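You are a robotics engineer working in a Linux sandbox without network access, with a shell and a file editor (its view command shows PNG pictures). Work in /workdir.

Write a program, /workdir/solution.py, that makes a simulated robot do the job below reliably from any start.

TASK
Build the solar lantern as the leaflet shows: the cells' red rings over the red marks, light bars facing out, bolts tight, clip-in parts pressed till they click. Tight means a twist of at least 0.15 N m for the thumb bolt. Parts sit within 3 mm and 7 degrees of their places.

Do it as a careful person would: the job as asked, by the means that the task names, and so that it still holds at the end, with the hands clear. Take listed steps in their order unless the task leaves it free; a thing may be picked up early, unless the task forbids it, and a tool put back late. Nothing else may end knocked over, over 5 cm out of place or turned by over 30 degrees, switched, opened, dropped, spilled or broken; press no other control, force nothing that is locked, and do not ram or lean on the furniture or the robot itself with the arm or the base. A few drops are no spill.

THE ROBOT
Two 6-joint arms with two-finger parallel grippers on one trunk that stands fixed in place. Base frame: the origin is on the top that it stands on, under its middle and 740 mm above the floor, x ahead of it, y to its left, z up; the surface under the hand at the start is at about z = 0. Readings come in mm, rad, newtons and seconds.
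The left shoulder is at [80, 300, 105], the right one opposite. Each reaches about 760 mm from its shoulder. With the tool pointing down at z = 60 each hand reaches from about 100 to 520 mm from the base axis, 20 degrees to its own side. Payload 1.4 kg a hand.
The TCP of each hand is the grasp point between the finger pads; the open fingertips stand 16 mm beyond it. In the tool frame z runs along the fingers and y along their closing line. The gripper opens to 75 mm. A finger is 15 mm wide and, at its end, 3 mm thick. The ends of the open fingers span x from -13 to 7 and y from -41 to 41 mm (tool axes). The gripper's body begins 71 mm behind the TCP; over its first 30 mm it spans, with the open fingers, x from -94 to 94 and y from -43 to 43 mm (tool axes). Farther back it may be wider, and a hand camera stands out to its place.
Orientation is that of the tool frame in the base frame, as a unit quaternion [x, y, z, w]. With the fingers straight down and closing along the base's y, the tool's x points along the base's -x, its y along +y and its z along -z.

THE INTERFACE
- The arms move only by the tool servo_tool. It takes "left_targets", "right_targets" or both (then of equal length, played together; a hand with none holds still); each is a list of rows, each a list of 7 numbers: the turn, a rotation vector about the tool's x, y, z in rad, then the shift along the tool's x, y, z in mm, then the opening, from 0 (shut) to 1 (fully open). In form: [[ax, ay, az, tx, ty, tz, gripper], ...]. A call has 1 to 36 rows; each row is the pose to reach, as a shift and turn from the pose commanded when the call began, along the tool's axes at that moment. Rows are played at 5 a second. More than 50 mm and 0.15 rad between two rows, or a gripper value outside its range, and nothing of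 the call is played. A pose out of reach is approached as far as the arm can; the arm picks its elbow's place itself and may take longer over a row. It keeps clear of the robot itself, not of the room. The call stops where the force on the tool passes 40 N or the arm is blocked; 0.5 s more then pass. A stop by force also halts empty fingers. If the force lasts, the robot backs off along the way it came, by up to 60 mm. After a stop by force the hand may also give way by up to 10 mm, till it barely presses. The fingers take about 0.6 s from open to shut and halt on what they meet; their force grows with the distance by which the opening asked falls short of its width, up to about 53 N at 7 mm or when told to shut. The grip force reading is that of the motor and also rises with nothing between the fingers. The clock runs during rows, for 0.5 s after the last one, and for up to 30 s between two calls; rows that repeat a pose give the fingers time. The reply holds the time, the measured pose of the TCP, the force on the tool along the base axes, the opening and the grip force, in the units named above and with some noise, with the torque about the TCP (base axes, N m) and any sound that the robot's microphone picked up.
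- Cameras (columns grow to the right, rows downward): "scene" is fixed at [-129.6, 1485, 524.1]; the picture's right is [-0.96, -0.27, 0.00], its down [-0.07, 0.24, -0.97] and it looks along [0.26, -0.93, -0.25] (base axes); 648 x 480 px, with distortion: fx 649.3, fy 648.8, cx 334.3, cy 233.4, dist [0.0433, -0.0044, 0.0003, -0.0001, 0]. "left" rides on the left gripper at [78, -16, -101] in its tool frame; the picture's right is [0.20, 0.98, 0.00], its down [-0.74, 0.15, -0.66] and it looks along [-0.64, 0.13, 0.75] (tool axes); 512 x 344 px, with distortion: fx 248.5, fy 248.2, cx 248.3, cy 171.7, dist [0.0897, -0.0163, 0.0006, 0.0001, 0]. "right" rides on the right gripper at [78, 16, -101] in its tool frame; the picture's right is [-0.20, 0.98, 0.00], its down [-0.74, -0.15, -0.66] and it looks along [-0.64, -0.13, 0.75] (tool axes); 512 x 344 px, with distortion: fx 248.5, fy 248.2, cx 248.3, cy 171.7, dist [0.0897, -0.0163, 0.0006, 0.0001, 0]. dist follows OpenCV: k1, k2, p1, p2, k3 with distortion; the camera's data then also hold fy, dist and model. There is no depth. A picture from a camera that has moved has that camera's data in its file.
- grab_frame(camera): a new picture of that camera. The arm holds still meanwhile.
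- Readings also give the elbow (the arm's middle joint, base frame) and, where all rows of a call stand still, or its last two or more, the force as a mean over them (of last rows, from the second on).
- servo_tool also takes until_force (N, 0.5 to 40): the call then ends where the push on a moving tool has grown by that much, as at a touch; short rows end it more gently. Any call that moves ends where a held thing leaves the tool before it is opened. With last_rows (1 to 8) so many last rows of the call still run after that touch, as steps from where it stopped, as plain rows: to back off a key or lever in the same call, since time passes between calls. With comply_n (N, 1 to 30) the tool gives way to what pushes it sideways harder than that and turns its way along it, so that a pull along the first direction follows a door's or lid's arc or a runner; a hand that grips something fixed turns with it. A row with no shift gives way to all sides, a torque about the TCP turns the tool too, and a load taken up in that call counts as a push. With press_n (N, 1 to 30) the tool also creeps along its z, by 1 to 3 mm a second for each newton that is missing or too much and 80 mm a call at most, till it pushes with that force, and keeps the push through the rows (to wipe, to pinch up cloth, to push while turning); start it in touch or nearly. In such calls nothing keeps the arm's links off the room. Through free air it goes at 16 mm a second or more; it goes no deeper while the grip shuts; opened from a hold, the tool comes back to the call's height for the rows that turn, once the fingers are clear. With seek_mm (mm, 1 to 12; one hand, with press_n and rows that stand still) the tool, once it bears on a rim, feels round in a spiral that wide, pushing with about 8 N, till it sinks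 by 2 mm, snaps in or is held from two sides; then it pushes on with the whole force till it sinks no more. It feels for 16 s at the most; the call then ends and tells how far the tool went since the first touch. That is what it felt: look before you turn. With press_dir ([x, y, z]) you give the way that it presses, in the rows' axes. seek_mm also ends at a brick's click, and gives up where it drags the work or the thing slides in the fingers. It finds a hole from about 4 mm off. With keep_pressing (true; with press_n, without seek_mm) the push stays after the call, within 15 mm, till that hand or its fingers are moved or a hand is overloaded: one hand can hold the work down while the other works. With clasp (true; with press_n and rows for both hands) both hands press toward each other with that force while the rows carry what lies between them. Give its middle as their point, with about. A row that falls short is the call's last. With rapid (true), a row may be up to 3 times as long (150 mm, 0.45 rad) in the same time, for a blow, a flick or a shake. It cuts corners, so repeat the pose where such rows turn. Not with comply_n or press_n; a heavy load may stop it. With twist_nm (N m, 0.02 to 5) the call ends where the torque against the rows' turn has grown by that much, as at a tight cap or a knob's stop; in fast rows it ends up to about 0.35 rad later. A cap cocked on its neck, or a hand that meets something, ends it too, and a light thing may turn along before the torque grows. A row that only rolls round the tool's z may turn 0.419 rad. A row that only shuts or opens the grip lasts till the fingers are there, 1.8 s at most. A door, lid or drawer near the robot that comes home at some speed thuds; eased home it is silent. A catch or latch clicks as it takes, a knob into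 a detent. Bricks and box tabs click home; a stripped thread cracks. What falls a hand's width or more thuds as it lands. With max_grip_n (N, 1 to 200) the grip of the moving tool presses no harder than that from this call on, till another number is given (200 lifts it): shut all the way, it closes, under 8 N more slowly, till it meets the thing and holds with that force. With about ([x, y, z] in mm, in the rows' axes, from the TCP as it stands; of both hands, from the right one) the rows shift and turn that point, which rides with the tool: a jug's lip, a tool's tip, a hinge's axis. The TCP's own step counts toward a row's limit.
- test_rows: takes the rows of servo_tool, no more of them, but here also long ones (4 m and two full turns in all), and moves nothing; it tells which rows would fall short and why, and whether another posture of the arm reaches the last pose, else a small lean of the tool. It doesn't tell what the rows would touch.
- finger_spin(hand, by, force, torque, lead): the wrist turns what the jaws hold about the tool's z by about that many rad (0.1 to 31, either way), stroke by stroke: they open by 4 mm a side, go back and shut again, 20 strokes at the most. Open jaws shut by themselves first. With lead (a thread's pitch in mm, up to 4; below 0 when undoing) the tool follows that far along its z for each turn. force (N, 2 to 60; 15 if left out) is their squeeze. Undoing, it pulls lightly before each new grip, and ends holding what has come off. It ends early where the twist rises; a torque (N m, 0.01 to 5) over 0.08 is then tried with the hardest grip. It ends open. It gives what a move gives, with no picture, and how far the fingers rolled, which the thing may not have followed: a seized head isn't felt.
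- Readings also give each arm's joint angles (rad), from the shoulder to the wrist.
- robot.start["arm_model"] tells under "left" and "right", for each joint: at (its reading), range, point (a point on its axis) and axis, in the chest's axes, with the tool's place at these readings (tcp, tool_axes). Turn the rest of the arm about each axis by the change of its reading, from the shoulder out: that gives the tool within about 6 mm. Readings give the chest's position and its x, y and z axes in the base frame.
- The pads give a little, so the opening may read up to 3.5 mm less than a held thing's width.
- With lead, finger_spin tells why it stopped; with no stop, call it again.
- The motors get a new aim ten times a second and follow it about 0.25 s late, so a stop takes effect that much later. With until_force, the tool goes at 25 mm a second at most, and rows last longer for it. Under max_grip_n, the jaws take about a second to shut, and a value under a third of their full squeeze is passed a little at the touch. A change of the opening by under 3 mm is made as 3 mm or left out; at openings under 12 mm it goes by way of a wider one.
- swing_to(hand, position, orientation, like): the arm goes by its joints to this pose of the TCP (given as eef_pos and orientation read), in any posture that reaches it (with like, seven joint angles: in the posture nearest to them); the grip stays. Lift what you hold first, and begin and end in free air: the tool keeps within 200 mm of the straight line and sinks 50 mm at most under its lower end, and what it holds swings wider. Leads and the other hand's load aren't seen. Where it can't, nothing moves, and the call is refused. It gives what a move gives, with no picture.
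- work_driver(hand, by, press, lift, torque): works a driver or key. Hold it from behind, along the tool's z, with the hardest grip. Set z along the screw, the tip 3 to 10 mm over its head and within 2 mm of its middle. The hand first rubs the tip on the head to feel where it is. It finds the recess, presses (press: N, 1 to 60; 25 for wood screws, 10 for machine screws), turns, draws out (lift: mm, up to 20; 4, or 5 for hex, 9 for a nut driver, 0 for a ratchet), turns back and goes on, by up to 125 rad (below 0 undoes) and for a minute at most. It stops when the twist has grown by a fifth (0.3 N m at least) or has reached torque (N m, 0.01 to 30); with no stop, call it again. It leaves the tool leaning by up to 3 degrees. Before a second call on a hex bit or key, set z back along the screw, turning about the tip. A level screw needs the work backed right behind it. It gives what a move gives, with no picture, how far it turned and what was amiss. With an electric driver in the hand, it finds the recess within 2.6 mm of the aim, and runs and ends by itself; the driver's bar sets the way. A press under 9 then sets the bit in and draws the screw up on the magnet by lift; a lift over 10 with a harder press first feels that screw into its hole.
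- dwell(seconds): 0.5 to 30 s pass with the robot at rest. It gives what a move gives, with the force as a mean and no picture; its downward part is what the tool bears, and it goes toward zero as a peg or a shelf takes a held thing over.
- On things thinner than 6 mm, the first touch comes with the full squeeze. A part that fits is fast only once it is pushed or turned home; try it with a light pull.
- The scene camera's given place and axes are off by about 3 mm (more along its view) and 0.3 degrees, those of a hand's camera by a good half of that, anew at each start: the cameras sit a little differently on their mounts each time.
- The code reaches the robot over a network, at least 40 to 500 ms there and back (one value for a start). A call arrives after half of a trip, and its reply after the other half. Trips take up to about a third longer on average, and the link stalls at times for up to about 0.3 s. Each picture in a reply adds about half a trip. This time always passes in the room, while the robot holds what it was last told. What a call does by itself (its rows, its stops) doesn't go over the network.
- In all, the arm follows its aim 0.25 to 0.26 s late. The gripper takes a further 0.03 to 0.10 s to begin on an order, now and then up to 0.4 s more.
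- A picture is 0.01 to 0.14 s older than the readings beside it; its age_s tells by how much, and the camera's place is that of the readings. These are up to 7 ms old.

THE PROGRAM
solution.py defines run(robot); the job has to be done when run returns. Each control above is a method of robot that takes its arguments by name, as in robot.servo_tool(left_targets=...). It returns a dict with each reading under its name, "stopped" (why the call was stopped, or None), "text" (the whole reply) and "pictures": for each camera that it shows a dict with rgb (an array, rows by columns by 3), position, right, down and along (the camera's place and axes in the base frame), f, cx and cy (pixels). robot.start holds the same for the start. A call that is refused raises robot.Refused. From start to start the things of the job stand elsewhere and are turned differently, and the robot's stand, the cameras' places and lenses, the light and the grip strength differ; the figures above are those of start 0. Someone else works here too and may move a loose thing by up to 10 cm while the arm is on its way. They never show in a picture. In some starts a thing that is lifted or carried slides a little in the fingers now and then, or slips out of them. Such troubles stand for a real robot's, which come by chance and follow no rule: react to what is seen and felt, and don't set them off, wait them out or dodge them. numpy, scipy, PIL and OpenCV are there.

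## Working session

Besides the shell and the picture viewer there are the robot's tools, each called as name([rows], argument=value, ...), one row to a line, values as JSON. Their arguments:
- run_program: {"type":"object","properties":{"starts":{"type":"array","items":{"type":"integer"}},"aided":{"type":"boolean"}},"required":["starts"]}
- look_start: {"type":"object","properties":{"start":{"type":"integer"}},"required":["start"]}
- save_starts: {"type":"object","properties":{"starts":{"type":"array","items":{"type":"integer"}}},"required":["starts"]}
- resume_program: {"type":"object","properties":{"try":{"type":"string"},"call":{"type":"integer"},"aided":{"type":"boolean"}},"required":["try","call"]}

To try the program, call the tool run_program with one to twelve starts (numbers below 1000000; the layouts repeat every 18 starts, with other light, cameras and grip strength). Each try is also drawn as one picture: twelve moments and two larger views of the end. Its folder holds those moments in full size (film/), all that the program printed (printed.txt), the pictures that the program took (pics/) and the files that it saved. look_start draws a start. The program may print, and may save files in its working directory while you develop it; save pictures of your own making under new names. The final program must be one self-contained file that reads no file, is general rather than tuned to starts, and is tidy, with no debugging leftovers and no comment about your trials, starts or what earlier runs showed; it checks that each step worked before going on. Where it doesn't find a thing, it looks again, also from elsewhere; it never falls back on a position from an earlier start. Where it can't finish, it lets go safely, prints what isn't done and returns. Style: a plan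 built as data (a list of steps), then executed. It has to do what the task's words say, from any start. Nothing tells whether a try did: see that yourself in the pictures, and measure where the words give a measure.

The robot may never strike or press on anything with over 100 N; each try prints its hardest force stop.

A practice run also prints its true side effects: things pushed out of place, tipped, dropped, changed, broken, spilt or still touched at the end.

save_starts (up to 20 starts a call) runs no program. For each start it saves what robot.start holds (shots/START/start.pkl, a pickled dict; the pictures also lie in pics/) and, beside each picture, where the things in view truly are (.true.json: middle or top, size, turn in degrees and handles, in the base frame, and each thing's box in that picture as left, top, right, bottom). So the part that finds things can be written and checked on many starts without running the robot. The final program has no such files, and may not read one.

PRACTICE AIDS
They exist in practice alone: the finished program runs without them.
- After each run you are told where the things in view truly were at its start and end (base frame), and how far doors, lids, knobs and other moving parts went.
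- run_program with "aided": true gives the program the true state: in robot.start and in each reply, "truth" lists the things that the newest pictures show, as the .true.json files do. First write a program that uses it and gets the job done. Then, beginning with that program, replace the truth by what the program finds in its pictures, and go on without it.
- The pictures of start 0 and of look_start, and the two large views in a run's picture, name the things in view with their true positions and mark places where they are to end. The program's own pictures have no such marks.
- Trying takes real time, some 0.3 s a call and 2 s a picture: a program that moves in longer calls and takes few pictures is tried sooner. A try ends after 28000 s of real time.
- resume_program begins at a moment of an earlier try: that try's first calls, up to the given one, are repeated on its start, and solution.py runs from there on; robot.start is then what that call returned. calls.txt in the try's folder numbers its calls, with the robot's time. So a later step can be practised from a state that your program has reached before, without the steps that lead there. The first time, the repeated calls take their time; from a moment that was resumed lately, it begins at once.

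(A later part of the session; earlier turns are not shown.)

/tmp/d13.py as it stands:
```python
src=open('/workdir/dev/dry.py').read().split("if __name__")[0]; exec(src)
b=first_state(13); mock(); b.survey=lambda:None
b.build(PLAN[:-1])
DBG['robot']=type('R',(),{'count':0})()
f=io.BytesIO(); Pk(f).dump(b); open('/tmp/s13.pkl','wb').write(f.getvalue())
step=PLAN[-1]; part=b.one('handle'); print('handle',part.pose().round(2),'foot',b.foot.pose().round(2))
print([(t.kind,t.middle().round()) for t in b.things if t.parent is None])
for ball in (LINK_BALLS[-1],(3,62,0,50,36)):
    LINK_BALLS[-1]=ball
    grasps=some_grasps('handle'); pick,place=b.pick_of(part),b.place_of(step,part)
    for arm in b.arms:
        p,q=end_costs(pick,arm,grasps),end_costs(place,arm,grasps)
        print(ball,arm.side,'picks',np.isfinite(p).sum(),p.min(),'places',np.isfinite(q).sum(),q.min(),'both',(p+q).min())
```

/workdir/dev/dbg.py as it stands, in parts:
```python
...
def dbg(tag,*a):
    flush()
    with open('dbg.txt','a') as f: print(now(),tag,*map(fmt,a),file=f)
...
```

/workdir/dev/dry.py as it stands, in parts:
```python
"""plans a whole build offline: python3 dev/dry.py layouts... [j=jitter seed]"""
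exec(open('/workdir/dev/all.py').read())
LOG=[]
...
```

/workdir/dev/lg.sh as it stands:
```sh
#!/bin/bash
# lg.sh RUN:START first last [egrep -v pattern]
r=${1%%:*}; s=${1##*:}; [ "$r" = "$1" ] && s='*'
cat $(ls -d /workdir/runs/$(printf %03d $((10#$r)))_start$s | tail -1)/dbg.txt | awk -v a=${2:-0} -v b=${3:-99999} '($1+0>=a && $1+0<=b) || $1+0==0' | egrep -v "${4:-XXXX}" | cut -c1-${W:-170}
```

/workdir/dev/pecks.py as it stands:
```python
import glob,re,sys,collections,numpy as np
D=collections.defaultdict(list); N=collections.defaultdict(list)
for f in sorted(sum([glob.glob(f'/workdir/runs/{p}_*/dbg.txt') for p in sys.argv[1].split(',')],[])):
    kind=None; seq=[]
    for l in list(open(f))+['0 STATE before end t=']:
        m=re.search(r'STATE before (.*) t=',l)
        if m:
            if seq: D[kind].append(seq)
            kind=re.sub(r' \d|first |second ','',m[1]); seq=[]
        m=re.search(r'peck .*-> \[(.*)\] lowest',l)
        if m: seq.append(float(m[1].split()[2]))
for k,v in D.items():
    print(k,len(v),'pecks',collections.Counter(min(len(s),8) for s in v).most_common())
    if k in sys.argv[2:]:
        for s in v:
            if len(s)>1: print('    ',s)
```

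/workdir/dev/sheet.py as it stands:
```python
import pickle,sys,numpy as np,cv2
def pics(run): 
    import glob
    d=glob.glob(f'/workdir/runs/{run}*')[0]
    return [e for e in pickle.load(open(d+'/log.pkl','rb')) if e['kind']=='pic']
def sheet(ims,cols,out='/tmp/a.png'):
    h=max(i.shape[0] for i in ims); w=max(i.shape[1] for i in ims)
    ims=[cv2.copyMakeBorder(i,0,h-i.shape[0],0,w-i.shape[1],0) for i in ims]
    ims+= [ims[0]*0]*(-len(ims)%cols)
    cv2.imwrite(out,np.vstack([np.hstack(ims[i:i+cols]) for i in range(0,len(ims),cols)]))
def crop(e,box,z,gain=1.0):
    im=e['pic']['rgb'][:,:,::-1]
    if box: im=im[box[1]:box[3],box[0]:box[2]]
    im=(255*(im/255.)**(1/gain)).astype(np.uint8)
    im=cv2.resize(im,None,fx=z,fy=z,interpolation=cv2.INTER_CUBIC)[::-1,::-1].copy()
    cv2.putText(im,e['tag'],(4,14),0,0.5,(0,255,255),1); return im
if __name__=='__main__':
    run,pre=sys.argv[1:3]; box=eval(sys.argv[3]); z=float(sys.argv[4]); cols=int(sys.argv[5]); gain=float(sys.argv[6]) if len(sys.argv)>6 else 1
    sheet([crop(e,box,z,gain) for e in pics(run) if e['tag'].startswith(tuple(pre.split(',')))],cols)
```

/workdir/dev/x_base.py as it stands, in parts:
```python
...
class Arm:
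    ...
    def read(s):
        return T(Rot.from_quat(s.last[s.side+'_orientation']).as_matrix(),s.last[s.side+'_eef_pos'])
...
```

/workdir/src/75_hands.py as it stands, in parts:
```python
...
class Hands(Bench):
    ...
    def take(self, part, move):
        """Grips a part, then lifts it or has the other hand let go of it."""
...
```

```bash
cd /workdir; sed -i "s/^DBG\['robot'\]=.*/del b.survey; DBG['robot']=type('R',(),{'count':0})()/; s/(3,62,0,50,36)/(3,74,0,40,36)/" /tmp/d13.py; time python3 /tmp/d13.py; tail -2 /tmp/dry.txt | cut -c1-330; cat src/60_room.py
```

```text
handle [[1. 0. 0. 0.]
 [0. 1. 0. 0.]
 [0. 0. 1. 0.]
 [0. 0. 0. 1.]] foot [[ -0.5   -0.87  -0.   234.  ]
 [  0.87  -0.5    0.   -44.  ]
 [ -0.     0.     1.     0.  ]
 [  0.     0.     0.     1.  ]]
[('foot', array([234., -44.,  10.])), ('tray', array([249., 499.,  10.])), ('pillar rack', array([439., 137.,  16.])), ('bar rack', array([314.,  53.,   9.])), ('handle', array([ 0.,  0., 10.]))]
(3, 70, 0, 58, 44) left picks 0 inf places 50 0.6073850375582184 both inf
(3, 70, 0, 58, 44) right picks 0 inf places 15 1.5490780995499525 both inf
(3, 74, 0, 40, 36) left picks 0 inf places 50 0.6073850375582184 both inf
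(3, 74, 0, 40, 36) right picks 0 inf places 15 1.5490780995499525 both inf
16 ok 110s foot [206. 24.] 140 | foot:l4 LAY cell:l7 cell:l9 LAY cell:l6 board:l6 deck:l3 stopp:l7 LAY stopp:l8 LAY stopp:l5 knob:r5 noview left core:r2 bar:l5 bar:r6 bar:r6 bar:r6 globe:l2 disc:r7 pilla:r3 pilla:r3 roof:l4 bolt:r5 bolt:r5 screw19 screw19 panel:l7 handl:r8 handl:l3 HAND True
17 ok 76s foot [234. -180.] 20 | foot:r5 LAY cell:r7 cell:r7 board:r6 deck:l4 LAY deck:r5 stopp:r6 LAY stopp:r8 LAY stopp:r5 knob:r5 core:r2 bar:r4 bar:r8 bar:r6 bar:r6 globe:r2 disc:r5 pilla:r3 pilla:r2 roof:r4 bolt:l7 bolt:r5 screw15 screw21 panel:r9 handl:l7
# ---------------------------------------------------------------- room to move

FAR = 20.0
TRUNK = np.array([(0, 0, z, 58) for z in range(0, 500, 40)], float)
COLUMN = np.array([(0, 0, z, 52) for z in range(35, 220, 35)], float)  # the part of an arm that cannot make room for the other
FOOTING = np.array([(0, y, 20, 32) for y in range(-90, 91, 20)], float)
UPPER_BALLS = sum(link < 2 for link, *_ in LINK_BALLS)
LINKS_APART = 38.0  # the robot keeps its links so much farther from each other than its hands


def ball_gaps(some, others):
    """The least gap between two sets of balls."""
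    a, b = some[..., :3], others[..., :3]
    squares = (a ** 2).sum(-1)[..., None] + (b ** 2).sum(-1)[..., None, :] - 2 * a @ np.swapaxes(b, -1, -2)
    return (np.sqrt(np.maximum(squares, 0)) - some[..., 3:] - others[..., None, :, 3]).min((-1, -2))


def skin_balls(shape, place):
    return np.c_[apply(place, shape.skin), np.zeros(len(shape.skin))]


class Balls:
    """Some balls as an obstacle, like a shape."""

    def __init__(self, balls):
        self.balls = balls
        self.low, self.high = (balls[:, :3] - balls[:, 3:]).min(0), (balls[:, :3] + balls[:, 3:]).max(0)
        self.middle, self.reach = (self.low + self.high) / 2, norm(self.high - self.low) / 2

    def distance(self, points):
        return np.concatenate([(cdist(some, self.balls[:, :3]) - self.balls[:, 3]).min(1)
                               for some in np.array_split(points, 1 + len(points) // 200)])


class Room:
    """The bench, the clutter and a list of (shape, pose); it tells how far an arm is from them, up to FAR."""

    def __init__(self, clutter, scene):
        self.clutter, self.scene = clutter, scene
        self.hazards = []

    def gaps(self, balls, floor=True):
        if not balls.size:
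            return np.zeros(balls.shape[:-2])
        points, radii = balls[..., :3].reshape(-1, 3), balls[..., 3].ravel()
        gaps = np.minimum(points[:, 2] - radii if floor else FAR + 0 * radii, FAR)
        if self.clutter:
            gaps = np.minimum(gaps, self.clutter.distance(points) - radii)
        low, high = (points - radii[:, None]).min(0) - FAR, (points + radii[:, None]).max(0) + FAR
        for shape, place in self.scene + self.hazards:
            middle = apply(place, shape.middle)
            if (middle + shape.reach < low).any() or (middle - shape.reach > high).any():
                continue
            local = apply(inv(place), points)
            over = np.maximum(np.maximum(shape.low - local, local - shape.high), 0)
            rows = np.flatnonzero(np.einsum('pk,pk->p', over, over) < np.maximum(gaps + radii, 1e-3) ** 2)
            if len(rows):
                gaps[rows] = np.minimum(gaps[rows], shape.distance(local[rows]) - radii[rows])
        return gaps.reshape(balls.shape[:-1]).min(-1)

    def arm_gaps(self, arm, joints, opening, load=None):
        """For rows of joint readings; the load is a set of balls in the tool's frame."""
        hand = hand_balls(arm.sign, opening)
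        if load is not None:
            hand = np.concatenate([hand, np.broadcast_to(load, hand.shape[:-2] + load.shape)], -2)
        links, hand = arm.link_balls(joints), carried(arm.pose_at(joints), hand)
        moving = np.concatenate([links[:, UPPER_BALLS - 2:], hand], 1)
        fixed = np.vstack([TRUNK, carried(arm.stand.local, FOOTING)])
        own = np.minimum(ball_gaps(hand[:, ::-3], links[:, :UPPER_BALLS]), ball_gaps(moving[:, ::-3], fixed))
        column = carried(arm.other.stand.local, COLUMN)
        other = np.minimum(ball_gaps(hand[:, ::-3], column), ball_gaps(links, column) - LINKS_APART)
        return np.minimum(self.gaps(moving), np.minimum(own - 10, other - 32))


def trunk_gaps(arm, tools):
    """Roughly how far a hand and its forearm are from the trunk."""
    balls = carried(tools, [(-44, 0, -166, 42), (-70, 0, -86, 48), (84, 0, -108, 36)])
    stand = arm.base[:2, 3]
    line = balls[..., 0, :2] - stand
    nearest = stand + line * np.clip(-line @ stand / norm(line) ** 2, 0, 1)[..., None]
    return np.minimum((norm(balls[..., :2]) - balls[..., 3]).min(-1), norm(nearest) - 42) - TRUNK[0, 3] - 10


def arms_apart(arm, joints, opening, load=None):
    """How far an arm would be from the other one, as that stands now."""
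    def coarse(each, balls, extra):
        fingers = len(LINK_BALLS) + 2 * len(FINGER_BALLS)
        rows = np.r_[:len(LINK_BALLS), len(LINK_BALLS):fingers:5, fingers:balls.shape[-2]]
        return balls[..., rows, :] if extra is None else np.concatenate([balls[..., rows, :], extra], -2)

    other = arm.other
    own = coarse(arm, arm.balls(joints, opening), None if load is None else carried(arm.pose_at(joints), load[::4]))
    held = skin_balls(other.held.shape, other.held.pose())[::4] if other.held else None
    others, links = coarse(other, other.balls(other.joints, other.width), held), len(LINK_BALLS)
    return np.minimum(ball_gaps(own, others), ball_gaps(own[:, :links], others[:links]) - LINKS_APART)


SWEEP = np.array([450, 500, 380, 300, 240, 130])  # about how far the hand's parts go for a rad of each joint


def posture(arm, swivel, radius, height, lean, roll):
    return arm.joints_for(arm.base @ rot_z(swivel) @ shift(radius, 0, height) @ rot_y(-lean) @ rot_z(roll) @ DOWN)


def waypoints(arm, start, end):
    """Postures by way of which an arm may get round things: its two ends raised, and high ones between."""
    points = []
    for joints in (start, end):
        tool = arm.pose_at(joints)
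        points += [joints - (0, 0.1 * k, 0.04 * k, 0, 0, 0) for k in (1, 2, 4)]
        points += [arm.joints_for(shift(z=rise) @ tool) for rise in (30, 70)]
        points += [arm.joints_for(tool @ shift(z=-back)) for back in (30, 70)]
        for radius, height, lean in ((230, 170, 10), (260, 240, 30), (330, 320, 50)):
            high = posture(arm, arm.sign * joints[0] / DEG, radius, height, lean, 0)
            points += [np.r_[joints[0], high[1:5], other[5]] for other in (start, end)]
    points += [(start + end) / 2 - (0, 0.15 * k, 0.05 * k, 0, 0, 0) for k in (1, 2, 3)]
    return [joints for joints in points if joint_room(joints) > 0]


class Router:
    """Finds corners in joint space from where an arm is to an end, clear of all."""

    def __init__(self, room, arm, end, opening, load=None):
        self.room, self.arm, self.opening, self.load = room, arm, opening, load
        self.ends = np.array([arm.joints, end])
        self.at_ends = self.gaps(self.ends)

    def gaps(self, rows):
        state = self.arm, rows, self.opening, self.load
        return np.minimum(self.room.arm_gaps(*state), arms_apart(*state) - 25)

    def are_clear(self, rows, margin):
        """Near the route's ends less than the margin will do."""
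        allowed = self.at_ends - 2 + 0.1 * norm((rows[:, None] - self.ends) * SWEEP)
        return self.gaps(rows) >= np.minimum(allowed.min(1), margin)

    def advance(self, start, end, margin):
        """How far a straight line is clear: its last clear row, and whether that is its end."""
        rows = np.linspace(start, end, 3 + int(norm((end - start) * SWEEP) / 18))
        clear = self.are_clear(rows, margin)
        return (end, True) if clear.all() else (rows[max(np.argmin(clear) - 1, 0)], False)

    def through(self, points, margin):
        """The shortest route by way of some of the points."""
        nodes = np.vstack([self.ends, np.array(points)[self.are_clear(np.array(points), margin)]])
        costs, clear = norm((nodes[:, None] - nodes) * SWEEP) + 60, set()
        for _ in range(70):
            before = dijkstra(costs, indices=0, return_predecessors=True)[1]
            if before[1] < 0:
                break
            chain = [1]
            while chain[0]:
                chain.insert(0, before[chain[0]])
            for a, b in zip(chain, chain[1:]):
                if (a, b) not in clear and not self.advance(nodes[a], nodes[b], margin)[1]:
                    costs[a, b] = costs[b, a] = np.inf
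                    break
                clear.add((a, b))
            else:
                return list(nodes[chain])
        return None

    def explore(self, margin):
        """Grows a tree of routes from either end toward random postures till the two meet."""
        dice, cloud = np.random.default_rng(0), some_postures(self.arm.sign)
        trees = [[[end]] for end in self.ends]
        for count in range(260):
            root, chains = self.ends[count % 2], [None, None]
            target = root + (dice.choice(cloud) - root) * dice.uniform(0.2, 1) * (dice.random(6) < 0.75)
            for side in (count % 2, 1 - count % 2):
                chain = min(trees[side], key=lambda chain: norm((chain[-1] - target) * SWEEP))
                target, arrived = self.advance(chain[-1], target, margin)
                chains[side] = chain + [target]
                trees[side].append(chains[side])
            if arrived:
                points = chains[0][1:] + chains[1][-2:0:-1]
                return self.through(points, margin) or [self.ends[0], *points, self.ends[1]]
        return None

    def find(self, thorough):
        apart = arms_apart(self.arm, self.ends, self.opening, self.load)
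        if apart[1] < min(30, apart[0] - 1) and not self.arm.other.held:
            return None
        points, route = waypoints(self.arm, *self.ends), None
        for margin in (16.0, 9.0, 4.0):
            route = route or self.through(points, margin)
        for margin in (9.0, 4.0) if thorough else ():
            route = route or self.explore(margin)
        return route


@functools.cache
def some_postures(sign):
    """A fixed cloud of joint readings with the hand looking down or outward."""
    swivel, radius, height, lean, side, roll = np.random.default_rng(0).uniform(
        (-110, 110, 50, -15, -35, -112), (110, 560, 400, 85, 35, 112), (90000, 6)).T
    tools = spin(2, swivel * DEG) @ spin(1, -lean * DEG) @ spin(0, side * DEG) @ spin(2, roll * DEG) @ DOWN
    tools[:, :3, 3] = np.c_[radius * np.cos(swivel * DEG), radius * np.sin(swivel * DEG), height]
    joints = solve_joints(sign, tools)
    return joints[joint_room(joints) > 0.03]


def viewpoints(room, arm, points, span=190, pitch=40, unlike=(), facing=None):
    """Joint readings from which an arm's camera sees some points well, the best first.

    It should look down on them by about pitch degrees, and from another side than the cameras that are unlike.
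    A flat part is best seen aslant, from the side that it is facing."""
    joints = some_postures(arm.sign)
    middle = points.mean(0)
    joints = joints[np.abs(wrap(arm.sign * joints[:, 0] / DEG - yaw_of(pose(np.outer(middle - arm.base[:3, 3], EX))))) < 70]
    cameras = arm.pose_at(joints) @ arm.camera.local
    ahead = (middle - cameras[:, None, :3, 3]) @ cameras[:, :3, :3]
    rows = np.flatnonzero((ahead[:, 0, 2] > 0.75 * norm(ahead[:, 0])) & (norm(ahead[:, 0]) < 2.4 * span))
    joints, eyes = joints[rows], cameras[rows, :3, 3]
    ahead = (points - eyes[:, None]) @ cameras[rows, :3, :3]
    x, y = np.moveaxis(ahead[..., :2] / np.maximum(ahead[..., 2:], 1), -1, 0)
    shown = (np.abs(x) < 0.88) & (np.abs(y) < 0.6) & (np.abs(x) > 0.55 * (y + 0.24))
    toward = unit(eyes - middle)
    costs = (6 * (1 - shown.mean(1)) + 2 * (x ** 2 + y ** 2).mean(1) + 3 * np.abs(np.log(norm(eyes - middle) / span))
             + ((np.arcsin(toward[:, 2]) / DEG - pitch) / 22) ** 2 + norm((joints - arm.joints) * SWEEP) / 900)
    for eye in unlike:
        costs += 3 * (toward @ unit(eye - middle)) ** 4
    if facing is not None:
        costs += ((np.abs(toward @ facing) - 0.63) / 0.21) ** 2 - 0.8 * np.sign(toward @ facing)
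    others = arm.other.balls(arm.other.joints, arm.other.width)
    rows = np.argsort(costs)[:750]
    for batch in np.array_split(rows, 3) if len(rows) > 3 else ():
        batch = batch[arms_apart(arm, joints[batch], arm.opening) > 60]
        batch = batch[room.arm_gaps(arm, joints[batch], arm.opening) > 17][:70]
        for k in batch:
            rays, ranges = unit(points - eyes[k]), norm(points - eyes[k])
            along = np.clip(rays @ (others[:, :3] - eyes[k]).T, 0, ranges[:, None])
            hidden = (norm(eyes[k] + along[..., None] * rays[:, None] - others[:, :3]) < others[:, 3]).any(1)
            hidden |= trace(room.scene, eyes[k], rays)[0] < ranges - 12
            costs[k] += 9 * (hidden & shown[k]).mean()
        yield from joints[batch[np.argsort(costs[batch])][:3]]
real	1m51.926s
user	1m50.347s
sys	0m0.831s
```

```bash
cd /workdir; cat src/75_hands.py; grep -n "leant\|robot's body\|SETBACK" runs/037_start64/dbg.txt runs/037_start71/dbg.txt | cut -c1-260
```

```text
# ---------------------------------------------------------------- taking and placing

SQUEEZE = {'globe': 20}
CREEP, SLIDE = spread_of(0.2, 0.05, 0.2, 0.1, 0.3, 0.1), spread_of(4, 0.2, 4, 0.5, 8, 0.5)
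IN_GRIP = np.diag(1 / np.array([np.inf, 0.3, np.inf, 1 * DEG, np.inf, 1 * DEG]) ** 2)


class Hands(Bench):
    def root_of(self, thing):
        return self.root_of(thing.parent) if isinstance(thing.parent, Thing) else thing

    def lift_of(self, part):
        """How far a part has to rise to be well clear of what it sits in."""
        own = self.family(part)
        around = Room(None, [(each.shape, each.pose()) for each in self.family(self.root_of(part)) if each not in own])
        heights = np.arange(0, 150, 3.0)
        gaps = around.gaps(carried(raised(part.pose(), heights), skin_balls(part.shape, UPRIGHT)))
        return 22 + heights[gaps < 2].max(initial=0)

    def pick_of(self, part):
        return Pick(self.room(*self.family(part)), part.kind, part.pose(), self.lift_of(part), part.tried)

    def check_on(self, view, part):
        """Makes sure by a picture that a loose part is where it was, unless a search has just found it at its old place."""
        root = self.root_of(part)
        root.loosen(level_doubt(root.pose(), 0.5, 0.05, 0.05, 0.5))
        below = own = self.see_lying(view, root) or 0
        if root is not part:
            own = self.eyes.observe(view, part, 0.4, 4 * IN_SEAT)
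            own = (0.35 if own is None else own) + 0.12 * (below > 0.5)
        missing = root if 0 < below < 0.35 else part
        if own < 0.42 and (missing.last_seen is None or norm(missing.last_seen - missing.middle()) > 4):
            self.lose(missing)
            raise Setback(f'the {part.kind} is not where it was')
        if part.kind != 'foot' and self.read_details([view], part):
            raise Setback(f'the {part.kind} lies the other way round')

    def take(self, part, move):
        """Grips a part, then lifts it or has the other hand let go of it."""
        arm, pick = move.arm, move.pick
        giver = arm.other if arm.other.held is part else None
        grasp = inv(part.pose()) @ pick.tool
        part.tried.append(move)
        if not self.travel(arm, arm.joints_for(backed(pick.tool, move.back)), pick.opening):
            raise Setback(f'no way to the {part.kind}')
        if giver:
            self.eyes.observe(self.snap(arm), part, 0.38)
        else:
            self.check_on(self.snap(arm), part)
        tool, lift = part.pose() @ grasp, self.lift_of(part)
        if not (self.reach_in(part, move, tool) and self.close_on(part, move)):
            arm.slide_to(backed(tool, move.back), 10)
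            if not giver and len(part.tried) % 2:
                part.loosen(4 * IN_SEAT)
                self.check_on(self.snap(arm), part)
            elif not giver:
                self.lose(part)
            raise Setback(f'the fingers did not get hold of the {part.kind}')
        holder, seat = part.parent, part.local
        part.hang_on(arm.hand)
        part.last_seen = None
        self.align(part, arm, move.hold, grasp)
        arm.held, arm.held_width, arm.move, arm.hold, arm.chances = part, arm.width, move, inv(part.local), 2
        if giver:
            self.let_go(giver, giver.move.width + 8, giver.move.back)
            self.park(giver)
        else:
            arm.slide_to(raised(arm.hand.pose(), lift), 10)
        view = self.snap(arm)
        self.see_held(view, part)
        if isinstance(holder, Thing) and holder.kind in SEATS and self.came_along(view, holder, part.pose() @ inv(seat)):
            arm.slide_to(raised(arm.hand.pose(), -lift), 3, free=False)
            part.put(holder, seat, IN_SEAT)
            holder.loosen(level_doubt(holder.pose(), 3, 0.05, 0.05, 3))
            self.let_go(arm, pick.opening, move.back)
            raise Setback(f'the {holder.kind} came up with the {part.kind}')

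    def came_along(self, view, holder, place):
        """Whether a picture shows a holder at some place in the air rather than on the bench."""
        stays, old = self.eyes.fit(view, holder)[1], holder.local
        if stays is None or stays > 0.68:
            return False
        holder.local = place
        hangs = self.eyes.fit(view, holder, spread_of(3, 3, 6, 4, 4, 3))[1] or 0
        holder.local = old
        return hangs > max(stays + 0.1, 0.45)

    def reach_in(self, part, move, tool):
        """Takes the open fingers to a pose, and onto what a flat part lies on. Tells whether nothing was in their way."""
        arm = move.arm
        arm.slide_to(backed(tool, move.back - 6))
        arm.slide_to(backed(tool, 5), 10)
        for most in (9, 5.5):
            miss = apply(inv(backed(tool, 5)), arm.hand.pose()[:3, 3])
            if norm(np.minimum(miss, (np.inf, np.inf, 0))) > most:
                return False
            arm.home_on(backed(tool, 5), 1.0, 1)
        beneath = self.room(part) if part.kind in FACES else Room(None, [])
        if beneath.gaps(carried(tool[None], [(0, side * move.width / 2, TIP, 2.5) for side in (-1, 1)]))[0] < 0:
            tool = raised(tool, -2)
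        arm.slide_to(tool, 3, free=False)
        arm.home_on(tool, 1.4, 1)
        return True

    @staticmethod
    def close_on(part, move):
        """Shuts the fingers, and opens them again unless they halt at the part's width."""
        arm = move.arm
        arm.settle()
        arm.grip(0, SQUEEZE.get(part.kind, 200))
        if -min(4.5, 0.7 * move.width) < arm.width - move.width < 2:
            return True
        arm.grip(move.pick.opening)
        return False

    def align(self, part, arm, hold, grasp):
        """The fingers centre a part and turn its faces their way."""
        wanted = inv(hold) @ nearest_twin(part.kind, inv(hold), inv(grasp))
        to_part = adjoint(inv(part.local))
        part.loosen(to_part @ spread_of(0.8, 4, 0.8, 8, 1.5, 5) @ to_part.T)
        to_tool = adjoint(wanted)
        self.belief.learn(part, arm.hand, wanted, to_tool.T @ IN_GRIP @ to_tool)

    @staticmethod
    def grip_of(arm):
        """A hand's grasp as it is now."""
        arm.hold = inv(arm.held.local)
        return Grasps(*[np.array([value]) for value in (arm.hold, EZ, arm.move.width, arm.move.back, 0.0)])

    def plan_held(self, arm, place):
        return plan_move([arm], self.grip_of(arm), None, place)

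    def hand_over(self, giver, takes, place=None):
        """Has the other hand take a held part by one of some grasps. Gives that hand's move, or None."""
        part, taker = giver.held, giver.other
        for _, joints in meetings(self.room(part), giver, part.kind, self.grip_of(giver), takes)[:4]:
            self.park(taker)
            if not self.travel(giver, joints):
                continue
            points = apply(part.pose(), spread_over(part.shape.skin, 30))
            second = self.view_of(taker, points, pitch=20, unlike=[giver.camera.pose()[:3, 3]], facing=part.facing())
            self.see_held(self.snap(giver), part, second)
            room, balls = self.room(part), giver.balls(giver.joints, giver.move.width + 8)
            balls = np.vstack([balls, carried(giver.hand.pose(), hand_balls(giver.sign, giver.width))])
            balls[:, 3] += np.where(np.arange(len(balls)) < len(LINK_BALLS), LINKS_APART + 20, 1.5)
            room.scene.append((Balls(balls), UPRIGHT))
            pick = Pick(room, part.kind, part.pose(), 0, part.tried)
            pick.extras = pick.extras[:1]
            move = plan_move([taker], grasps_of(part.kind) if place else takes, pick, place)
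            if move:
                self.take(part, move)
                return move
        return None

    def see_held(self, view, part, second=None):
        """Follows a held part, which may have slid between the fingers; the other hand may give a second view."""
        to_part = adjoint(inv(part.local))
        part.loosen(to_part @ CREEP @ to_part.T)
        slide = to_part @ SLIDE @ to_part.T
        if (self.eyes.observe(view, part, 0.39, slide) or 0) > 0.45:
            turns = np.diag((1, 1, 1, 2, 2, 2))
            unseen = turns @ self.eyes.slack(part, view.camera(), 3, 2) @ turns
            slide = 2 * slide @ np.linalg.solve(unseen + slide, unseen)
        if second:
            self.eyes.observe(second, part, 0.38, 0.5 * slide)

    def see_lying(self, view, thing):
        """Follows a thing on the bench, which may have been nudged."""
        return self.eyes.observe(view, thing, 0.42, level_doubt(thing.pose(), 5, 0.05, 0.05, 4))

    @staticmethod
    def push(arm, force, point, rows=6):
        """Winds the arm up to press down with a force at a point in the tool's frame, then lets off."""
        start, wound = arm.aim, arm.give(arm.joints, -force * EZ, point)
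        arm.play([start + wound * share for share in (*np.linspace(0, 1, rows + 1)[1:], 1, 1)])
        arm.play([arm.aim + (arm.joints - arm.aim) * share for share in (0.25, 0.48, 0.66, 0.78, 0.85)])

    @staticmethod
    def let_go(arm, opening, back):
        arm.held = None
        arm.play([arm.aim + (arm.joints - arm.aim) * 0.7])
        arm.grip(opening)
        if arm.width < opening - 2.5:  # the fingers press on something beside them
            arm.grip(max(arm.width - 1.5, arm.held_width + 2))
        arm.slide_to(backed(arm.hand.pose(), back), 10)

    def plan_touch(self, point):
        return min((plan_poke(self.room(), arm, point) for arm in self.arms), key=lambda plan: plan[0])

    def poke(self, point, force):
        """Presses down on a point with the shut fingers' ends."""
        cost, arm, tool, tip = self.plan_touch(point)
        if cost == np.inf or not self.travel(arm, arm.joints_for(raised(tool, 14)), 0):
            return
        arm.slide_to(raised(tool, 4), 4)
        arm.home_on(raised(tool, 4), 0.7)
        arm.slide_to(raised(tool, -6), 2, free=False)
        self.push(arm, force, tip)
        arm.slide_to(raised(arm.hand.pose(), 16), 8)
runs/037_start64/dbg.txt:73:134 SETBACK the deck is not where it was
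runs/037_start64/dbg.txt:468:987 # the right forearm leant on something, up to 10 N
runs/037_start64/dbg.txt:469:988 # the right forearm leant on something, up to 9 N
runs/037_start64/dbg.txt:471:989 SETBACK the fingers did not get hold of the handle
runs/037_start64/dbg.txt:475:994 # the right forearm leant on something, up to 10 N
runs/037_start64/dbg.txt:476:995 # the right forearm leant on something, up to 12 N
runs/037_start64/dbg.txt:477:996 # the right forearm leant on something, up to 11 N
runs/037_start64/dbg.txt:478:996 SETBACK the fingers did not get hold of the handle
runs/037_start64/dbg.txt:485:1005 # the right forearm leant on something, up to 11 N
runs/037_start64/dbg.txt:486:1006 # the right forearm leant on something, up to 10 N
runs/037_start64/dbg.txt:488:1007 SETBACK the fingers did not get hold of the handle
runs/037_start71/dbg.txt:59:123 # right hand out of reach, approached as far as the arm can: row 6 (row 6: the arm would meet the robot's body; short by 5.0 mm and 0.017 rad)
runs/037_start71/dbg.txt:61:126 # right hand out of reach, approached as far as the arm can: row 5 (row 5: the arm would meet the robot's body; short by 11.0 mm and 0.035 rad)
runs/037_start71/dbg.txt:183:342 SETBACK the core does not lie in the fingers as planned
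runs/037_start71/dbg.txt:325:596 SETBACK the roof slipped out of the fingers
runs/037_start71/dbg.txt:358:654 SETBACK the bolt does not lie in the fingers as planned
runs/037_start71/dbg.txt:362:660 SETBACK the bolt does not lie in the fingers as planned
```

```bash
cd /workdir; W=210 dev/lg.sh 37:71 117 135; python3 dev/pecks.py 037 | cut -c1-200; cat src/83_fitting.py
```

```text
119 peck [0. 0.] -> [1.4 0.4 9.3 0.1 -0.4 -0.1] lowest 7.00
122 peck [-0.7 0.4] -> [-0.3 -0.3 5. -0.1 -0. -0.2] lowest 7.00
122 release [-0.3 -0.3 5. -0.1 -0. -0.2]
123 # right hand out of reach, approached as far as the arm can: row 6 (row 6: the arm would meet the robot's body; short by 5.0 mm and 0.017 rad)
125 push 16 [0.2 -0.4 -1.4]
126 # right hand out of reach, approached as far as the arm can: row 5 (row 5: the arm would meet the robot's body; short by 11.0 mm and 0.035 rad)
128 push 22 [-0.4 0.5 -0.2]
132 see r foot 0.58; cell 0.91 [0.1 0.6 3. -0.  1.  1.8]
133 see l foot 0.80; cell 0.91
133 misfit [0.57 3.00]  true [220.0, -162.0, 17.0] yaw -18.0 tilt 10 (belief [226.7 -167.5  17.8] -19) on foot [-9.9 10.3 17. ]
133 poke 16
cell 20 pecks [(1, 16), (2, 3), (3, 1)]
dimmer board 10 pecks [(1, 8), (2, 2)]
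deck 10 pecks [(1, 10)]
port stopper 10 pecks [(2, 7), (3, 2), (4, 1)]
dimmer knob 10 pecks [(2, 8), (4, 1), (3, 1)]
lamp core 10 pecks [(1, 10)]
light bar 40 pecks [(1, 36), (2, 2), (4, 1), (3, 1)]
globe 10 pecks [(1, 10)]
mirror disc 10 pecks [(1, 10)]
pillar 20 pecks [(1, 19), (3, 1)]
roof 10 pecks [(1, 9), (2, 1)]
thumb bolt 21 pecks [(1, 12), (4, 3), (6, 2), (8, 2), (2, 1), (3, 1)]
solar panel 10 pecks [(1, 10)]
handle 10 pecks [(1, 3), (4, 3), (3, 2), (7, 1), (8, 1)]
# ---------------------------------------------------------------- fitting a held part

SEARCH = [0.55 * np.sqrt(k) * np.array([np.cos(2.4 * k), np.sin(2.4 * k)]) for k in range(15)]
LET_GO = spread_of(0.7, 0.7, 3, 2, 2, 2)
FELT_KINDS = ('stopper', 'knob')  # too small for the hand's own camera to tell how far out they sit


class Fitting:
    """A held part on its way into its seat. Heights are those of the part over its seat."""

    def __init__(self, builder, step, move):
        self.builder, self.step, self.move = builder, step, move
        self.arm, self.part = move.arm, move.arm.held
        self.heard = len(builder.sounds)
        self.twin = nearest_twin(step.kind, builder.goal(step), move.place.tool @ self.part.local)
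        self.host = builder.placed[step.host][0]
        self.seat = inv(self.host.pose()) @ self.goal()
        self.askew = 0.0
        self.eyes = builder.begun[step.name].eyes if step.name in builder.begun else []  # where the other hand looked from
        self.aloft = move.place.extra > step.clip + 4  # the fingers have no room to lead the part all the way

    def goal(self):
        return self.builder.goal(self.step) @ self.twin

    def tool(self, height, aside=(0, 0)):
        return shift(*aside, height) @ self.goal() @ rot_z(self.askew) @ inv(self.part.local)

    def offset(self):
        return self.part.pose()[:3, 3] - self.goal()[:3, 3]

    def clicked(self):
        return self.step.clip > 0 and self.builder.sounds[self.heard:][-1:] == ['snap']

    def doubt(self):
        """How unsure the place of the part over its seat is, sideways, in mm."""
        rows = self.part.pose()[:2, :3]
        doubt = self.builder.belief.doubt(self.part, self.host)[:3, :3]
        return np.sqrt(np.linalg.eigvalsh(rows @ doubt @ rows.T)[-1])

    def sight(self, helper):
        """Looks at the part and at the lantern with both hands' cameras."""
        builder, arm, part = self.builder, self.arm, self.part
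        view = builder.snap(arm)
        for each in (view, helper) if helper else (view,):
            builder.see_lantern(each, self.step)
        builder.see_held(view, part, helper)
        slid = twist_of(part.local @ arm.hold)
        if builder.read_details([view, helper or view], part) or norm(slid[:3]) > 5 or abs(slid[4]) > 8 * DEG:
            self.withdraw()
            raise Setback(f'the {part.kind} does not lie in the fingers as planned')

    def withdraw(self):
        self.arm.slide_to(raised(self.arm.hand.pose(), max(self.step.entry + 12 - self.offset()[2], 1)), 5)

    def sight_anew(self):
        """Like sight, with the other hand's camera at a place unlike its last ones."""
        part, helper = self.part, self.arm.other
        end = spread_over(part.shape.skin[part.shape.skin[:, 2] < part.shape.low[2] + 50], 20)
        points = np.vstack([apply(part.pose(), end), apply(raised(self.goal(), self.step.entry - 10), end)])
        unlike = self.eyes[-2:] or [self.arm.camera.pose()[:3, 3]]
        view = self.builder.view_of(helper, points, pitch=30, unlike=unlike, facing=part.facing())
        self.eyes.append(helper.camera.pose()[:3, 3])
        self.sight(view)

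    def approach(self):
        builder, arm, entry = self.builder, self.arm, self.step.entry
        if not builder.travel(arm, arm.joints_for(self.tool(entry + 12))):
            raise Setback('no way to the lantern')
        for _ in range(3):
            self.sight_anew()
            if self.doubt() < 0.8:
                break
        arm.slide_to(self.tool(entry + 4), 4)
        self.sight(builder.snap(arm.other))

    def lower(self, aside, lowest):
        """Lets the part down in short strokes till it bears on something. Gives its height there."""
        height = self.offset()[2]
        while True:
            self.arm.slide_to(self.tool(max(height - 8.5, lowest - (3.5 if self.aloft else 5)), aside), 2.2, free=False)
            before, height = height, self.offset()[2]
            if height <= lowest or height > before - 5:
                return height

    def learn_height(self, height):
        """The part bears on the rim of its seat at a believed height, which tells how it sits in the fingers."""
        part, miss = self.part, self.step.entry - height
        up, ray = part.pose()[2, :3], unit(apply(inv(part.pose()), self.arm.camera.pose()[:3, 3]))
        part.loosen(block_diag(miss ** 2 * np.outer(ray, ray), np.zeros((3, 3))))
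        self.builder.belief.learn(part, self.host, inv(self.host.pose()) @ raised(part.pose(), miss),
                                  block_diag(np.outer(up, up) / 0.7 ** 2, np.zeros((3, 3))))

    def feel(self):
        """Sets the part on the rim beside its seat."""
        entry, aside = self.step.entry, 4.5 * self.builder.foot.pose()[:2, 1]
        self.arm.slide_to(self.tool(entry + 5, aside), 3)
        height = self.lower(aside, entry - 6)
        if abs(height - entry) < 5:
            self.learn_height(height)
        self.arm.slide_to(raised(self.arm.hand.pose(), 5), 3)

    def astray(self):
        """A bar can go down outside its slot without meeting anything."""
        return self.step.kind == 'bar' and self.offset() @ self.part.facing() > 1.3

    def insert(self):
        """Tries one spot after another, wherever the part catches, till it is down as far as it goes without force."""
        step, arm = self.step, self.arm
        lowest = max(self.move.place.extra, step.clip)
        lowest += np.clip((step.entry - lowest) / 2, 1.5, 4 if step.clip or self.aloft else 2.5)
        caught, drift = step.entry, np.zeros(2)
        if step.kind in FELT_KINDS:
            self.feel()
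        for count, spot in enumerate(SEARCH):
            aside = spot - np.clip(drift, -2, 2)
            if LOOKS[step.kind].turns and count > 1:
                self.askew = (-1) ** count * 0.2 * norm(spot) / norm(self.part.shape.high[:2]) / DEG
            arm.slide_to(self.tool(caught + 2.5, aside), 3)
            if count % 4 == 3:
                self.sight_anew()
            arm.home_on(self.tool(caught + 2.5, aside), 0.6, 1)
            caught = self.lower(aside, lowest)
            drift = 0.6 * drift + 0.2 * (self.offset()[:2] - aside)
            if self.astray():
                caught = step.entry
            elif caught <= max(lowest, 1.15 * step.drop) or self.clicked():
                return
            elif step.kind in ('bar', 'bolt') and count == 0 and 2.6 < abs(caught - step.entry) < 6.5:
                self.learn_height(caught)
                caught = self.offset()[2]
        self.withdraw()
        raise Setback(f'the {step.kind} does not go in')

    def hover(self):
        """Where the fingers cannot lead a part into its seat, they hold it over it, just clear of touching."""
        height, aside = self.lower((0, 0), 0) + 1.5, np.zeros(2)
        self.arm.slide_to(self.tool(height + 1), 2)
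        self.sight(self.builder.snap(self.arm.other))
        for count in range(24):
            if norm(self.offset()[:2]) < 0.45 + 0.025 * count and -1 < self.offset()[2] - height < 2:
                break
            self.arm.slide_to(self.tool(height + 5, aside), 3)
            self.arm.slide_to(self.tool(height + 0.3, aside), 2, free=False)
            aside -= 0.35 * self.offset()[:2]

    def release(self):
        builder, step, arm, part, move = self.builder, self.step, self.arm, self.part, self.move
        if step.press and move.place.extra <= 0.7 * step.clip:
            for force in (step.press, step.press + 6) if step.clip else (step.press,):
                if not self.clicked():
                    builder.push(arm, force, apply(part.local, part.shape.low * EZ))
        part.put(self.host, self.seat, LET_GO)
        builder.let_go(arm, move.place.opening, move.back)

    def inspect(self, afresh):
        """Looks at the part where it should sit, from elsewhere too if need be. Tells whether it was seen."""
        builder, part = self.builder, self.part
        arms = [self.arm, self.arm.other]
        eyes, scores = [arm.camera.pose()[:3, 3] for arm in arms if afresh], [0]
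        for count, arm in enumerate(2 * arms):
            points = apply(part.pose(), spread_over(part.shape.skin, 30))
            stay = count < 2 and not afresh
            view = builder.snap(arm) if stay else builder.view_of(arm, points, pitch=35, unlike=eyes, facing=part.facing())
            if view:
                eyes.append(view.camera()[:3, 3])
                try:
                    builder.see_lantern(view, self.step)
                    scores.append(builder.eyes.observe(view, part, 0.38) or 0)
                except Setback:
                    builder.recover()
            if count and max(scores) > 0.5:
                break
        return max(scores) > (0.48 if self.step.kind == 'bar' else 0.38) and self.offset()[2] > -4

    def misfit(self):
        """How far the part is beside its seat, and how high over it at the most."""
        shifts = apply(self.part.pose(), self.part.shape.skin) - apply(self.goal(), self.part.shape.skin)
        return norm(self.offset()[:2]), max(self.offset()[2], 0.7 * shifts[:, 2].max())

    def secure(self):
        """Presses the part till it clicks or sits. If two looks show it askew, it has to be taken up again."""
        builder, step, part = self.builder, self.step, self.part
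        pokes, doubted = 0, False
        while not self.clicked():
            seen = self.inspect(doubted)
            beside, over = self.misfit()
            if seen and beside < 2.8 and over < 2.4 and not step.clip:
                return
            if seen and step.press and pokes < 3 and beside < (2.1 if step.clip else 4) - 0.5 * pokes:
                builder.poke(apply(part.pose(), part.shape.high * EZ), step.press + 4 * pokes)
                part.loosen(LET_GO)
                pokes += 1
            elif not doubted:
                part.put(self.host, self.seat, 2 * LET_GO)
                doubted = True
            elif seen:
                raise Setback(f'the {part.kind} does not sit right')
            else:
                builder.lose(part)
                raise Setback(f'the {part.kind} is not in its place')
        part.put(self.host, self.seat, IN_SEAT)

    def came_home(self):
        """Whether the part has been found in its seat after a setback."""
        return self.part.known and self.part.parent is self.host and self.misfit()[0] < 2

    def finish(self):
        self.secure()
        self.part.built = True
        self.builder.placed[self.step.name] = self.part, self.builder.seat_of(self.step) @ self.twin

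    def run(self):
        self.approach()
        self.part.homes.append((self.host, self.seat))
        self.hover() if self.move.place.extra > self.step.entry else self.insert()
        self.release()
        self.finish()
```

```bash
cd /workdir; for s in 55 56 59 60 61 62 64 66 68 71; do echo "== $s $(awk '/STATE before handle/{f=1} f&&/ take /{t=$0} f&&/ insert /{print substr(t,1,90); print $0}' runs/037_start$s/dbg.txt | tail -2 | tr '\n' ' ')"; awk '/STATE before handle/{f=1} f&&/ peck /{printf "%s ", $0; print ""}' runs/037_start$s/dbg.txt | sed 's/ lowest.*//; s/^[0-9]* peck//' | tr '\n' ';' | cut -c1-420; echo; done
```

```text
== 55 1057 take handle right c16.2 w11 | lean 24 x0 o29 c2.6 | lean 66 x3 o15 c7.9 no truth 1074 insert doubt 0.33 
 [0. 0.] -> [-0.7 0.8 2.7 -0.  0. -0.1];

== 56 1002 take handle right c7.4 w10 | lean 18 x0 o28 c1.2 | lean 90 x0 o22 c2.8 no truth 1019 insert doubt 0.33 
 [0. 0.] -> [0.8 0.  1.9 -0.2 -0.1 0.1];

== 59 1048 take handle left c7.4 w10 | lean 24 x0 o28 c1.9 | lean 90 x0 o22 c2.7 no truth 1066 insert doubt 0.35 
 [0. 0.] -> [0.1 -0.8 7.4 -0.3 -1.3 -0.4]; [-0.3 0.5] -> [0.3 0.1 6.6 -0.4 -0.7 0.1]; [0. -0.6] -> [0.9 -0.3 7.2 -0.2 -1.2 0.1]; [0.5 0.9] -> [-0.4 0.7 4.9 -0.2 -0.6 -0.1]; [-1.1 -0. ] -> [-1.3 -2.1 7. -0.2 -1.2 0.2]; [1.3 -0.5] -> [0.8 -0.1 5.8 -0.3 -1. -0.6]; [-0.  1.4] -> [-1.  1.1 4.2 -0.1 -0.6 0.2];

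== 60 1039 take handle left c7.4 w10 | lean 18 x0 o28 c1.7 | lean 90 x0 o22 c2.8 no truth 1056 insert doubt 0.28 
 [0. 0.] -> [-0.1 -0.3 6.9 -0.2 -1.3 -0.2]; [-0.4 0.4] -> [0. -0.  6.7 -0.4 -0.7 0.3]; [-0. -0.6] -> [1.6 -0.3 7.1 -0.4 -0.8 0.1]; [0.2 0.9] -> [-1.4 0.2 5.4 -0.3 -0.3 -0.3]; [-1. -0.1] -> [0.4 -0.7 7.7 -0.5 -1.9 0.3]; [0.8 -0.4] -> [-0.7 -1.  6.6 -0.2 -1.2 -0.6]; [-0.1 1.5] -> [-1.4 0.5 5.8 -0.4 -0.8 0.1]; [-0.3 -1. ] -> [-0.2 -2.3 7.3 -0.3 -1.2 -0.5]; [1.8 0.9] -> [1.  1.6 4.5 -0.2 -1.  0.2];

== 61 974 take handle right c12.4 w10 | lean 25 x8 o20 c6.3 | lean 90 x0 o22 c2.7 no truth 993 insert doubt 0.28 
 [0. 0.] -> [1.4 -0.2 6.7 -0.6 0.8 0.2]; [-0.1 0.4] -> [0.9 -0.5 6.8 -0.6 0.5 0.2]; [0.4 -0.7] -> [-0.9 1.1 2.9 -0.1 -0.2 0. ];

== 62 1087 take handle left c7.6 w10 | lean 24 x0 o28 c1.7 | lean 90 x0 o22 c3.1 no truth 1107 insert doubt 0.30 
 [0. 0.] -> [1.7 -0.1 8.2 -0.2 -1.5 -0. ]; [-0.6 0.6] -> [0.2 -0.2 7. -0.4 -1.6 0.1]; [-0.2 -0.4] -> [0.3 -1.4 7.9 -0.4 -1.7 -0.2]; [0.5 1.1] -> [0.  1.4 4.5 -0. -0.9 -0.2];

== 64 1025 take handle right c7.0 w10 | lean 18 x0 o28 c1.2 | lean 90 x0 o22 c2.9 no truth 1041 insert doubt 0.40 
 [0. 0.] -> [-0.4 -0.6 6.6 -1.  0.6 0. ]; [-0.5 0.3] -> [0.8 -0.3 7.1 -0.8 0.8 0. ]; [-0. -0.9] -> [-0.4 0.2 1.7 -0.2 0.4 0. ];

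== 66 869 take handle left c6.6 w10 | lean 0 x0 o28 c1.3 | lean 90 x0 o22 c2.7 no truth 886 insert doubt 0.35 
 [0. 0.] -> [-0.4 0.2 2.9 0.1 0.1 -0. ];

== 68 943 take handle left c7.0 w10 | lean 18 x0 o28 c1.3 | lean 90 x0 o22 c2.8 no truth 962 insert doubt 0.36 
 [0. 0.] -> [-0.5 -0.1 5.8 -0. -0.6 -0.3]; [-0.3 0.3] -> [-0. -1.  7.7 -0.4 -1.5 -0.4]; [0.2 -0.6] -> [0.5 -0.9 7.6 -0.3 -1.6 -0.6]; [0.7 1. ] -> [0.3 1.  1.4 -0.1 -0.4 -0.4];

== 71 994 take handle left c6.6 w10 | lean 6 x0 o28 c1.4 | lean 90 x0 o22 c2.6 no truth 1011 insert doubt 0.34 
 [0. 0.] -> [-0.2 -0.1 6. -0.7 -1. -0.1]; [-0.4 0.4] -> [-0.2 -0.1 7.3 -1. -1.6 0. ]; [0.1 -0.7] -> [0.8 -1.2 8.5 -0.8 -1.4 0.2]; [0.5 1. ] -> [0.3 1.2 3.5 -0.2 -0.5 -0.3];
```

```bash
cd /workdir; cat > /tmp/hb.py <<'E'
exec(open('/workdir/dev/all.py').read())
import collections
res=collections.defaultdict(list)
for d in sorted(glob.glob('/workdir/runs/03[3-7]_*')):
    if not os.path.exists(d+'/dbg.txt'): continue
    step=None; take=''
    for l in open(d+'/dbg.txt'):
        if 'STATE before' in l: step=l.split('before ')[1].split(' t=')[0]
        if ' take ' in l: take=l
        if ' release ' in l and step:
            v=[float(x) for x in re.findall(r'-?\d+\.?\d*',l.split('release')[1])]
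            res[re.sub(r' \d','',step)].append((d[-11:-8]+':'+d[-2:],v,re.findall(r'lean (\d+)',take)[-1:],take.split()[3] if take else ''))
for k,v in res.items():
    a=np.array([x[1] for x in v]); print(k,len(a),'mean',a.mean(0)[:3].round(2),'sd',a.std(0)[:3].round(2))
np.set_printoptions(precision=2)
print([(x[0],x[1][1],x[2][0],x[3][0]) for x in res['handle']])
E
python3 /tmp/hb.py
```

```text
mirror disc 26 mean [-0.29  0.2   1.21] sd [0.78 0.6  1.11]
first cell 26 mean [-0.05 -0.23  5.85] sd [0.45 0.5  0.67]
second cell 26 mean [ 0.04 -0.03  5.77] sd [0.35 0.51 0.6 ]
dimmer board 26 mean [0.03 0.1  0.17] sd [0.44 0.55 0.68]
deck 26 mean [0.27 0.03 0.26] sd [0.65 0.59 0.76]
port stopper 25 mean [0.34 0.04 2.01] sd [0.7  0.71 0.47]
dimmer knob 25 mean [-0.08 -0.48  3.12] sd [0.73 0.76 1.25]
lamp core 25 mean [-0.06 -0.01  0.7 ] sd [0.47 0.51 0.41]
light bar 100 mean [ 0.04  0.34 16.57] sd [0.68 0.75 8.2 ]
globe 25 mean [0.   0.   0.69] sd [0.52 0.62 0.68]
pillar 50 mean [-0.06  0.02  0.72] sd [0.54 0.67 0.76]
roof 25 mean [0.   0.26 1.01] sd [0.8  0.7  0.49]
thumb bolt 50 mean [0.73 0.84 0.49] sd [1.24 1.67 0.94]
solar panel 26 mean [-0.12  0.    5.58] sd [0.24 0.22 1.12]
handle 24 mean [-0.23  0.53  2.31] sd [0.69 0.6  1.12]
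[('035:38', 0.2, '90', 'r'), ('035:41', -0.3, '90', 'r'), ('035:43', 0.8, '90', 'r'), ('035:44', 1.5, '90', 'l'), ('035:46', 0.2, '90', 'r'), ('035:48', 0.2, '90', 'l'), ('036:51', -0.4, '90', 'r'), ('036:52', -0.2, '18', 'l'), ('036:54', 0.2, '90', 'r'), ('036:57', 0.3, '24', 'l'), ('036:58', 1.2, '90', 'l'), ('036:63', 0.6, '90', 'r'), ('036:65', 0.2, '90', 'r'), ('036:67', -0.3, '90', 'r'), ('037:55', 0.8, '66', 'r'), ('037:56', 0.0, '90', 'r'), ('037:59', 1.1, '90', 'l'), ('037:60', 1.6, '90', 'l'), ('037:61', 1.1, '90', 'r'), ('037:62', 1.4, '90', 'l'), ('037:64', 0.2, '90', 'r'), ('037:66', 0.2, '90', 'l'), ('037:68', 1.0, '90', 'l'), ('037:71', 1.2, '90', 'l')]
```

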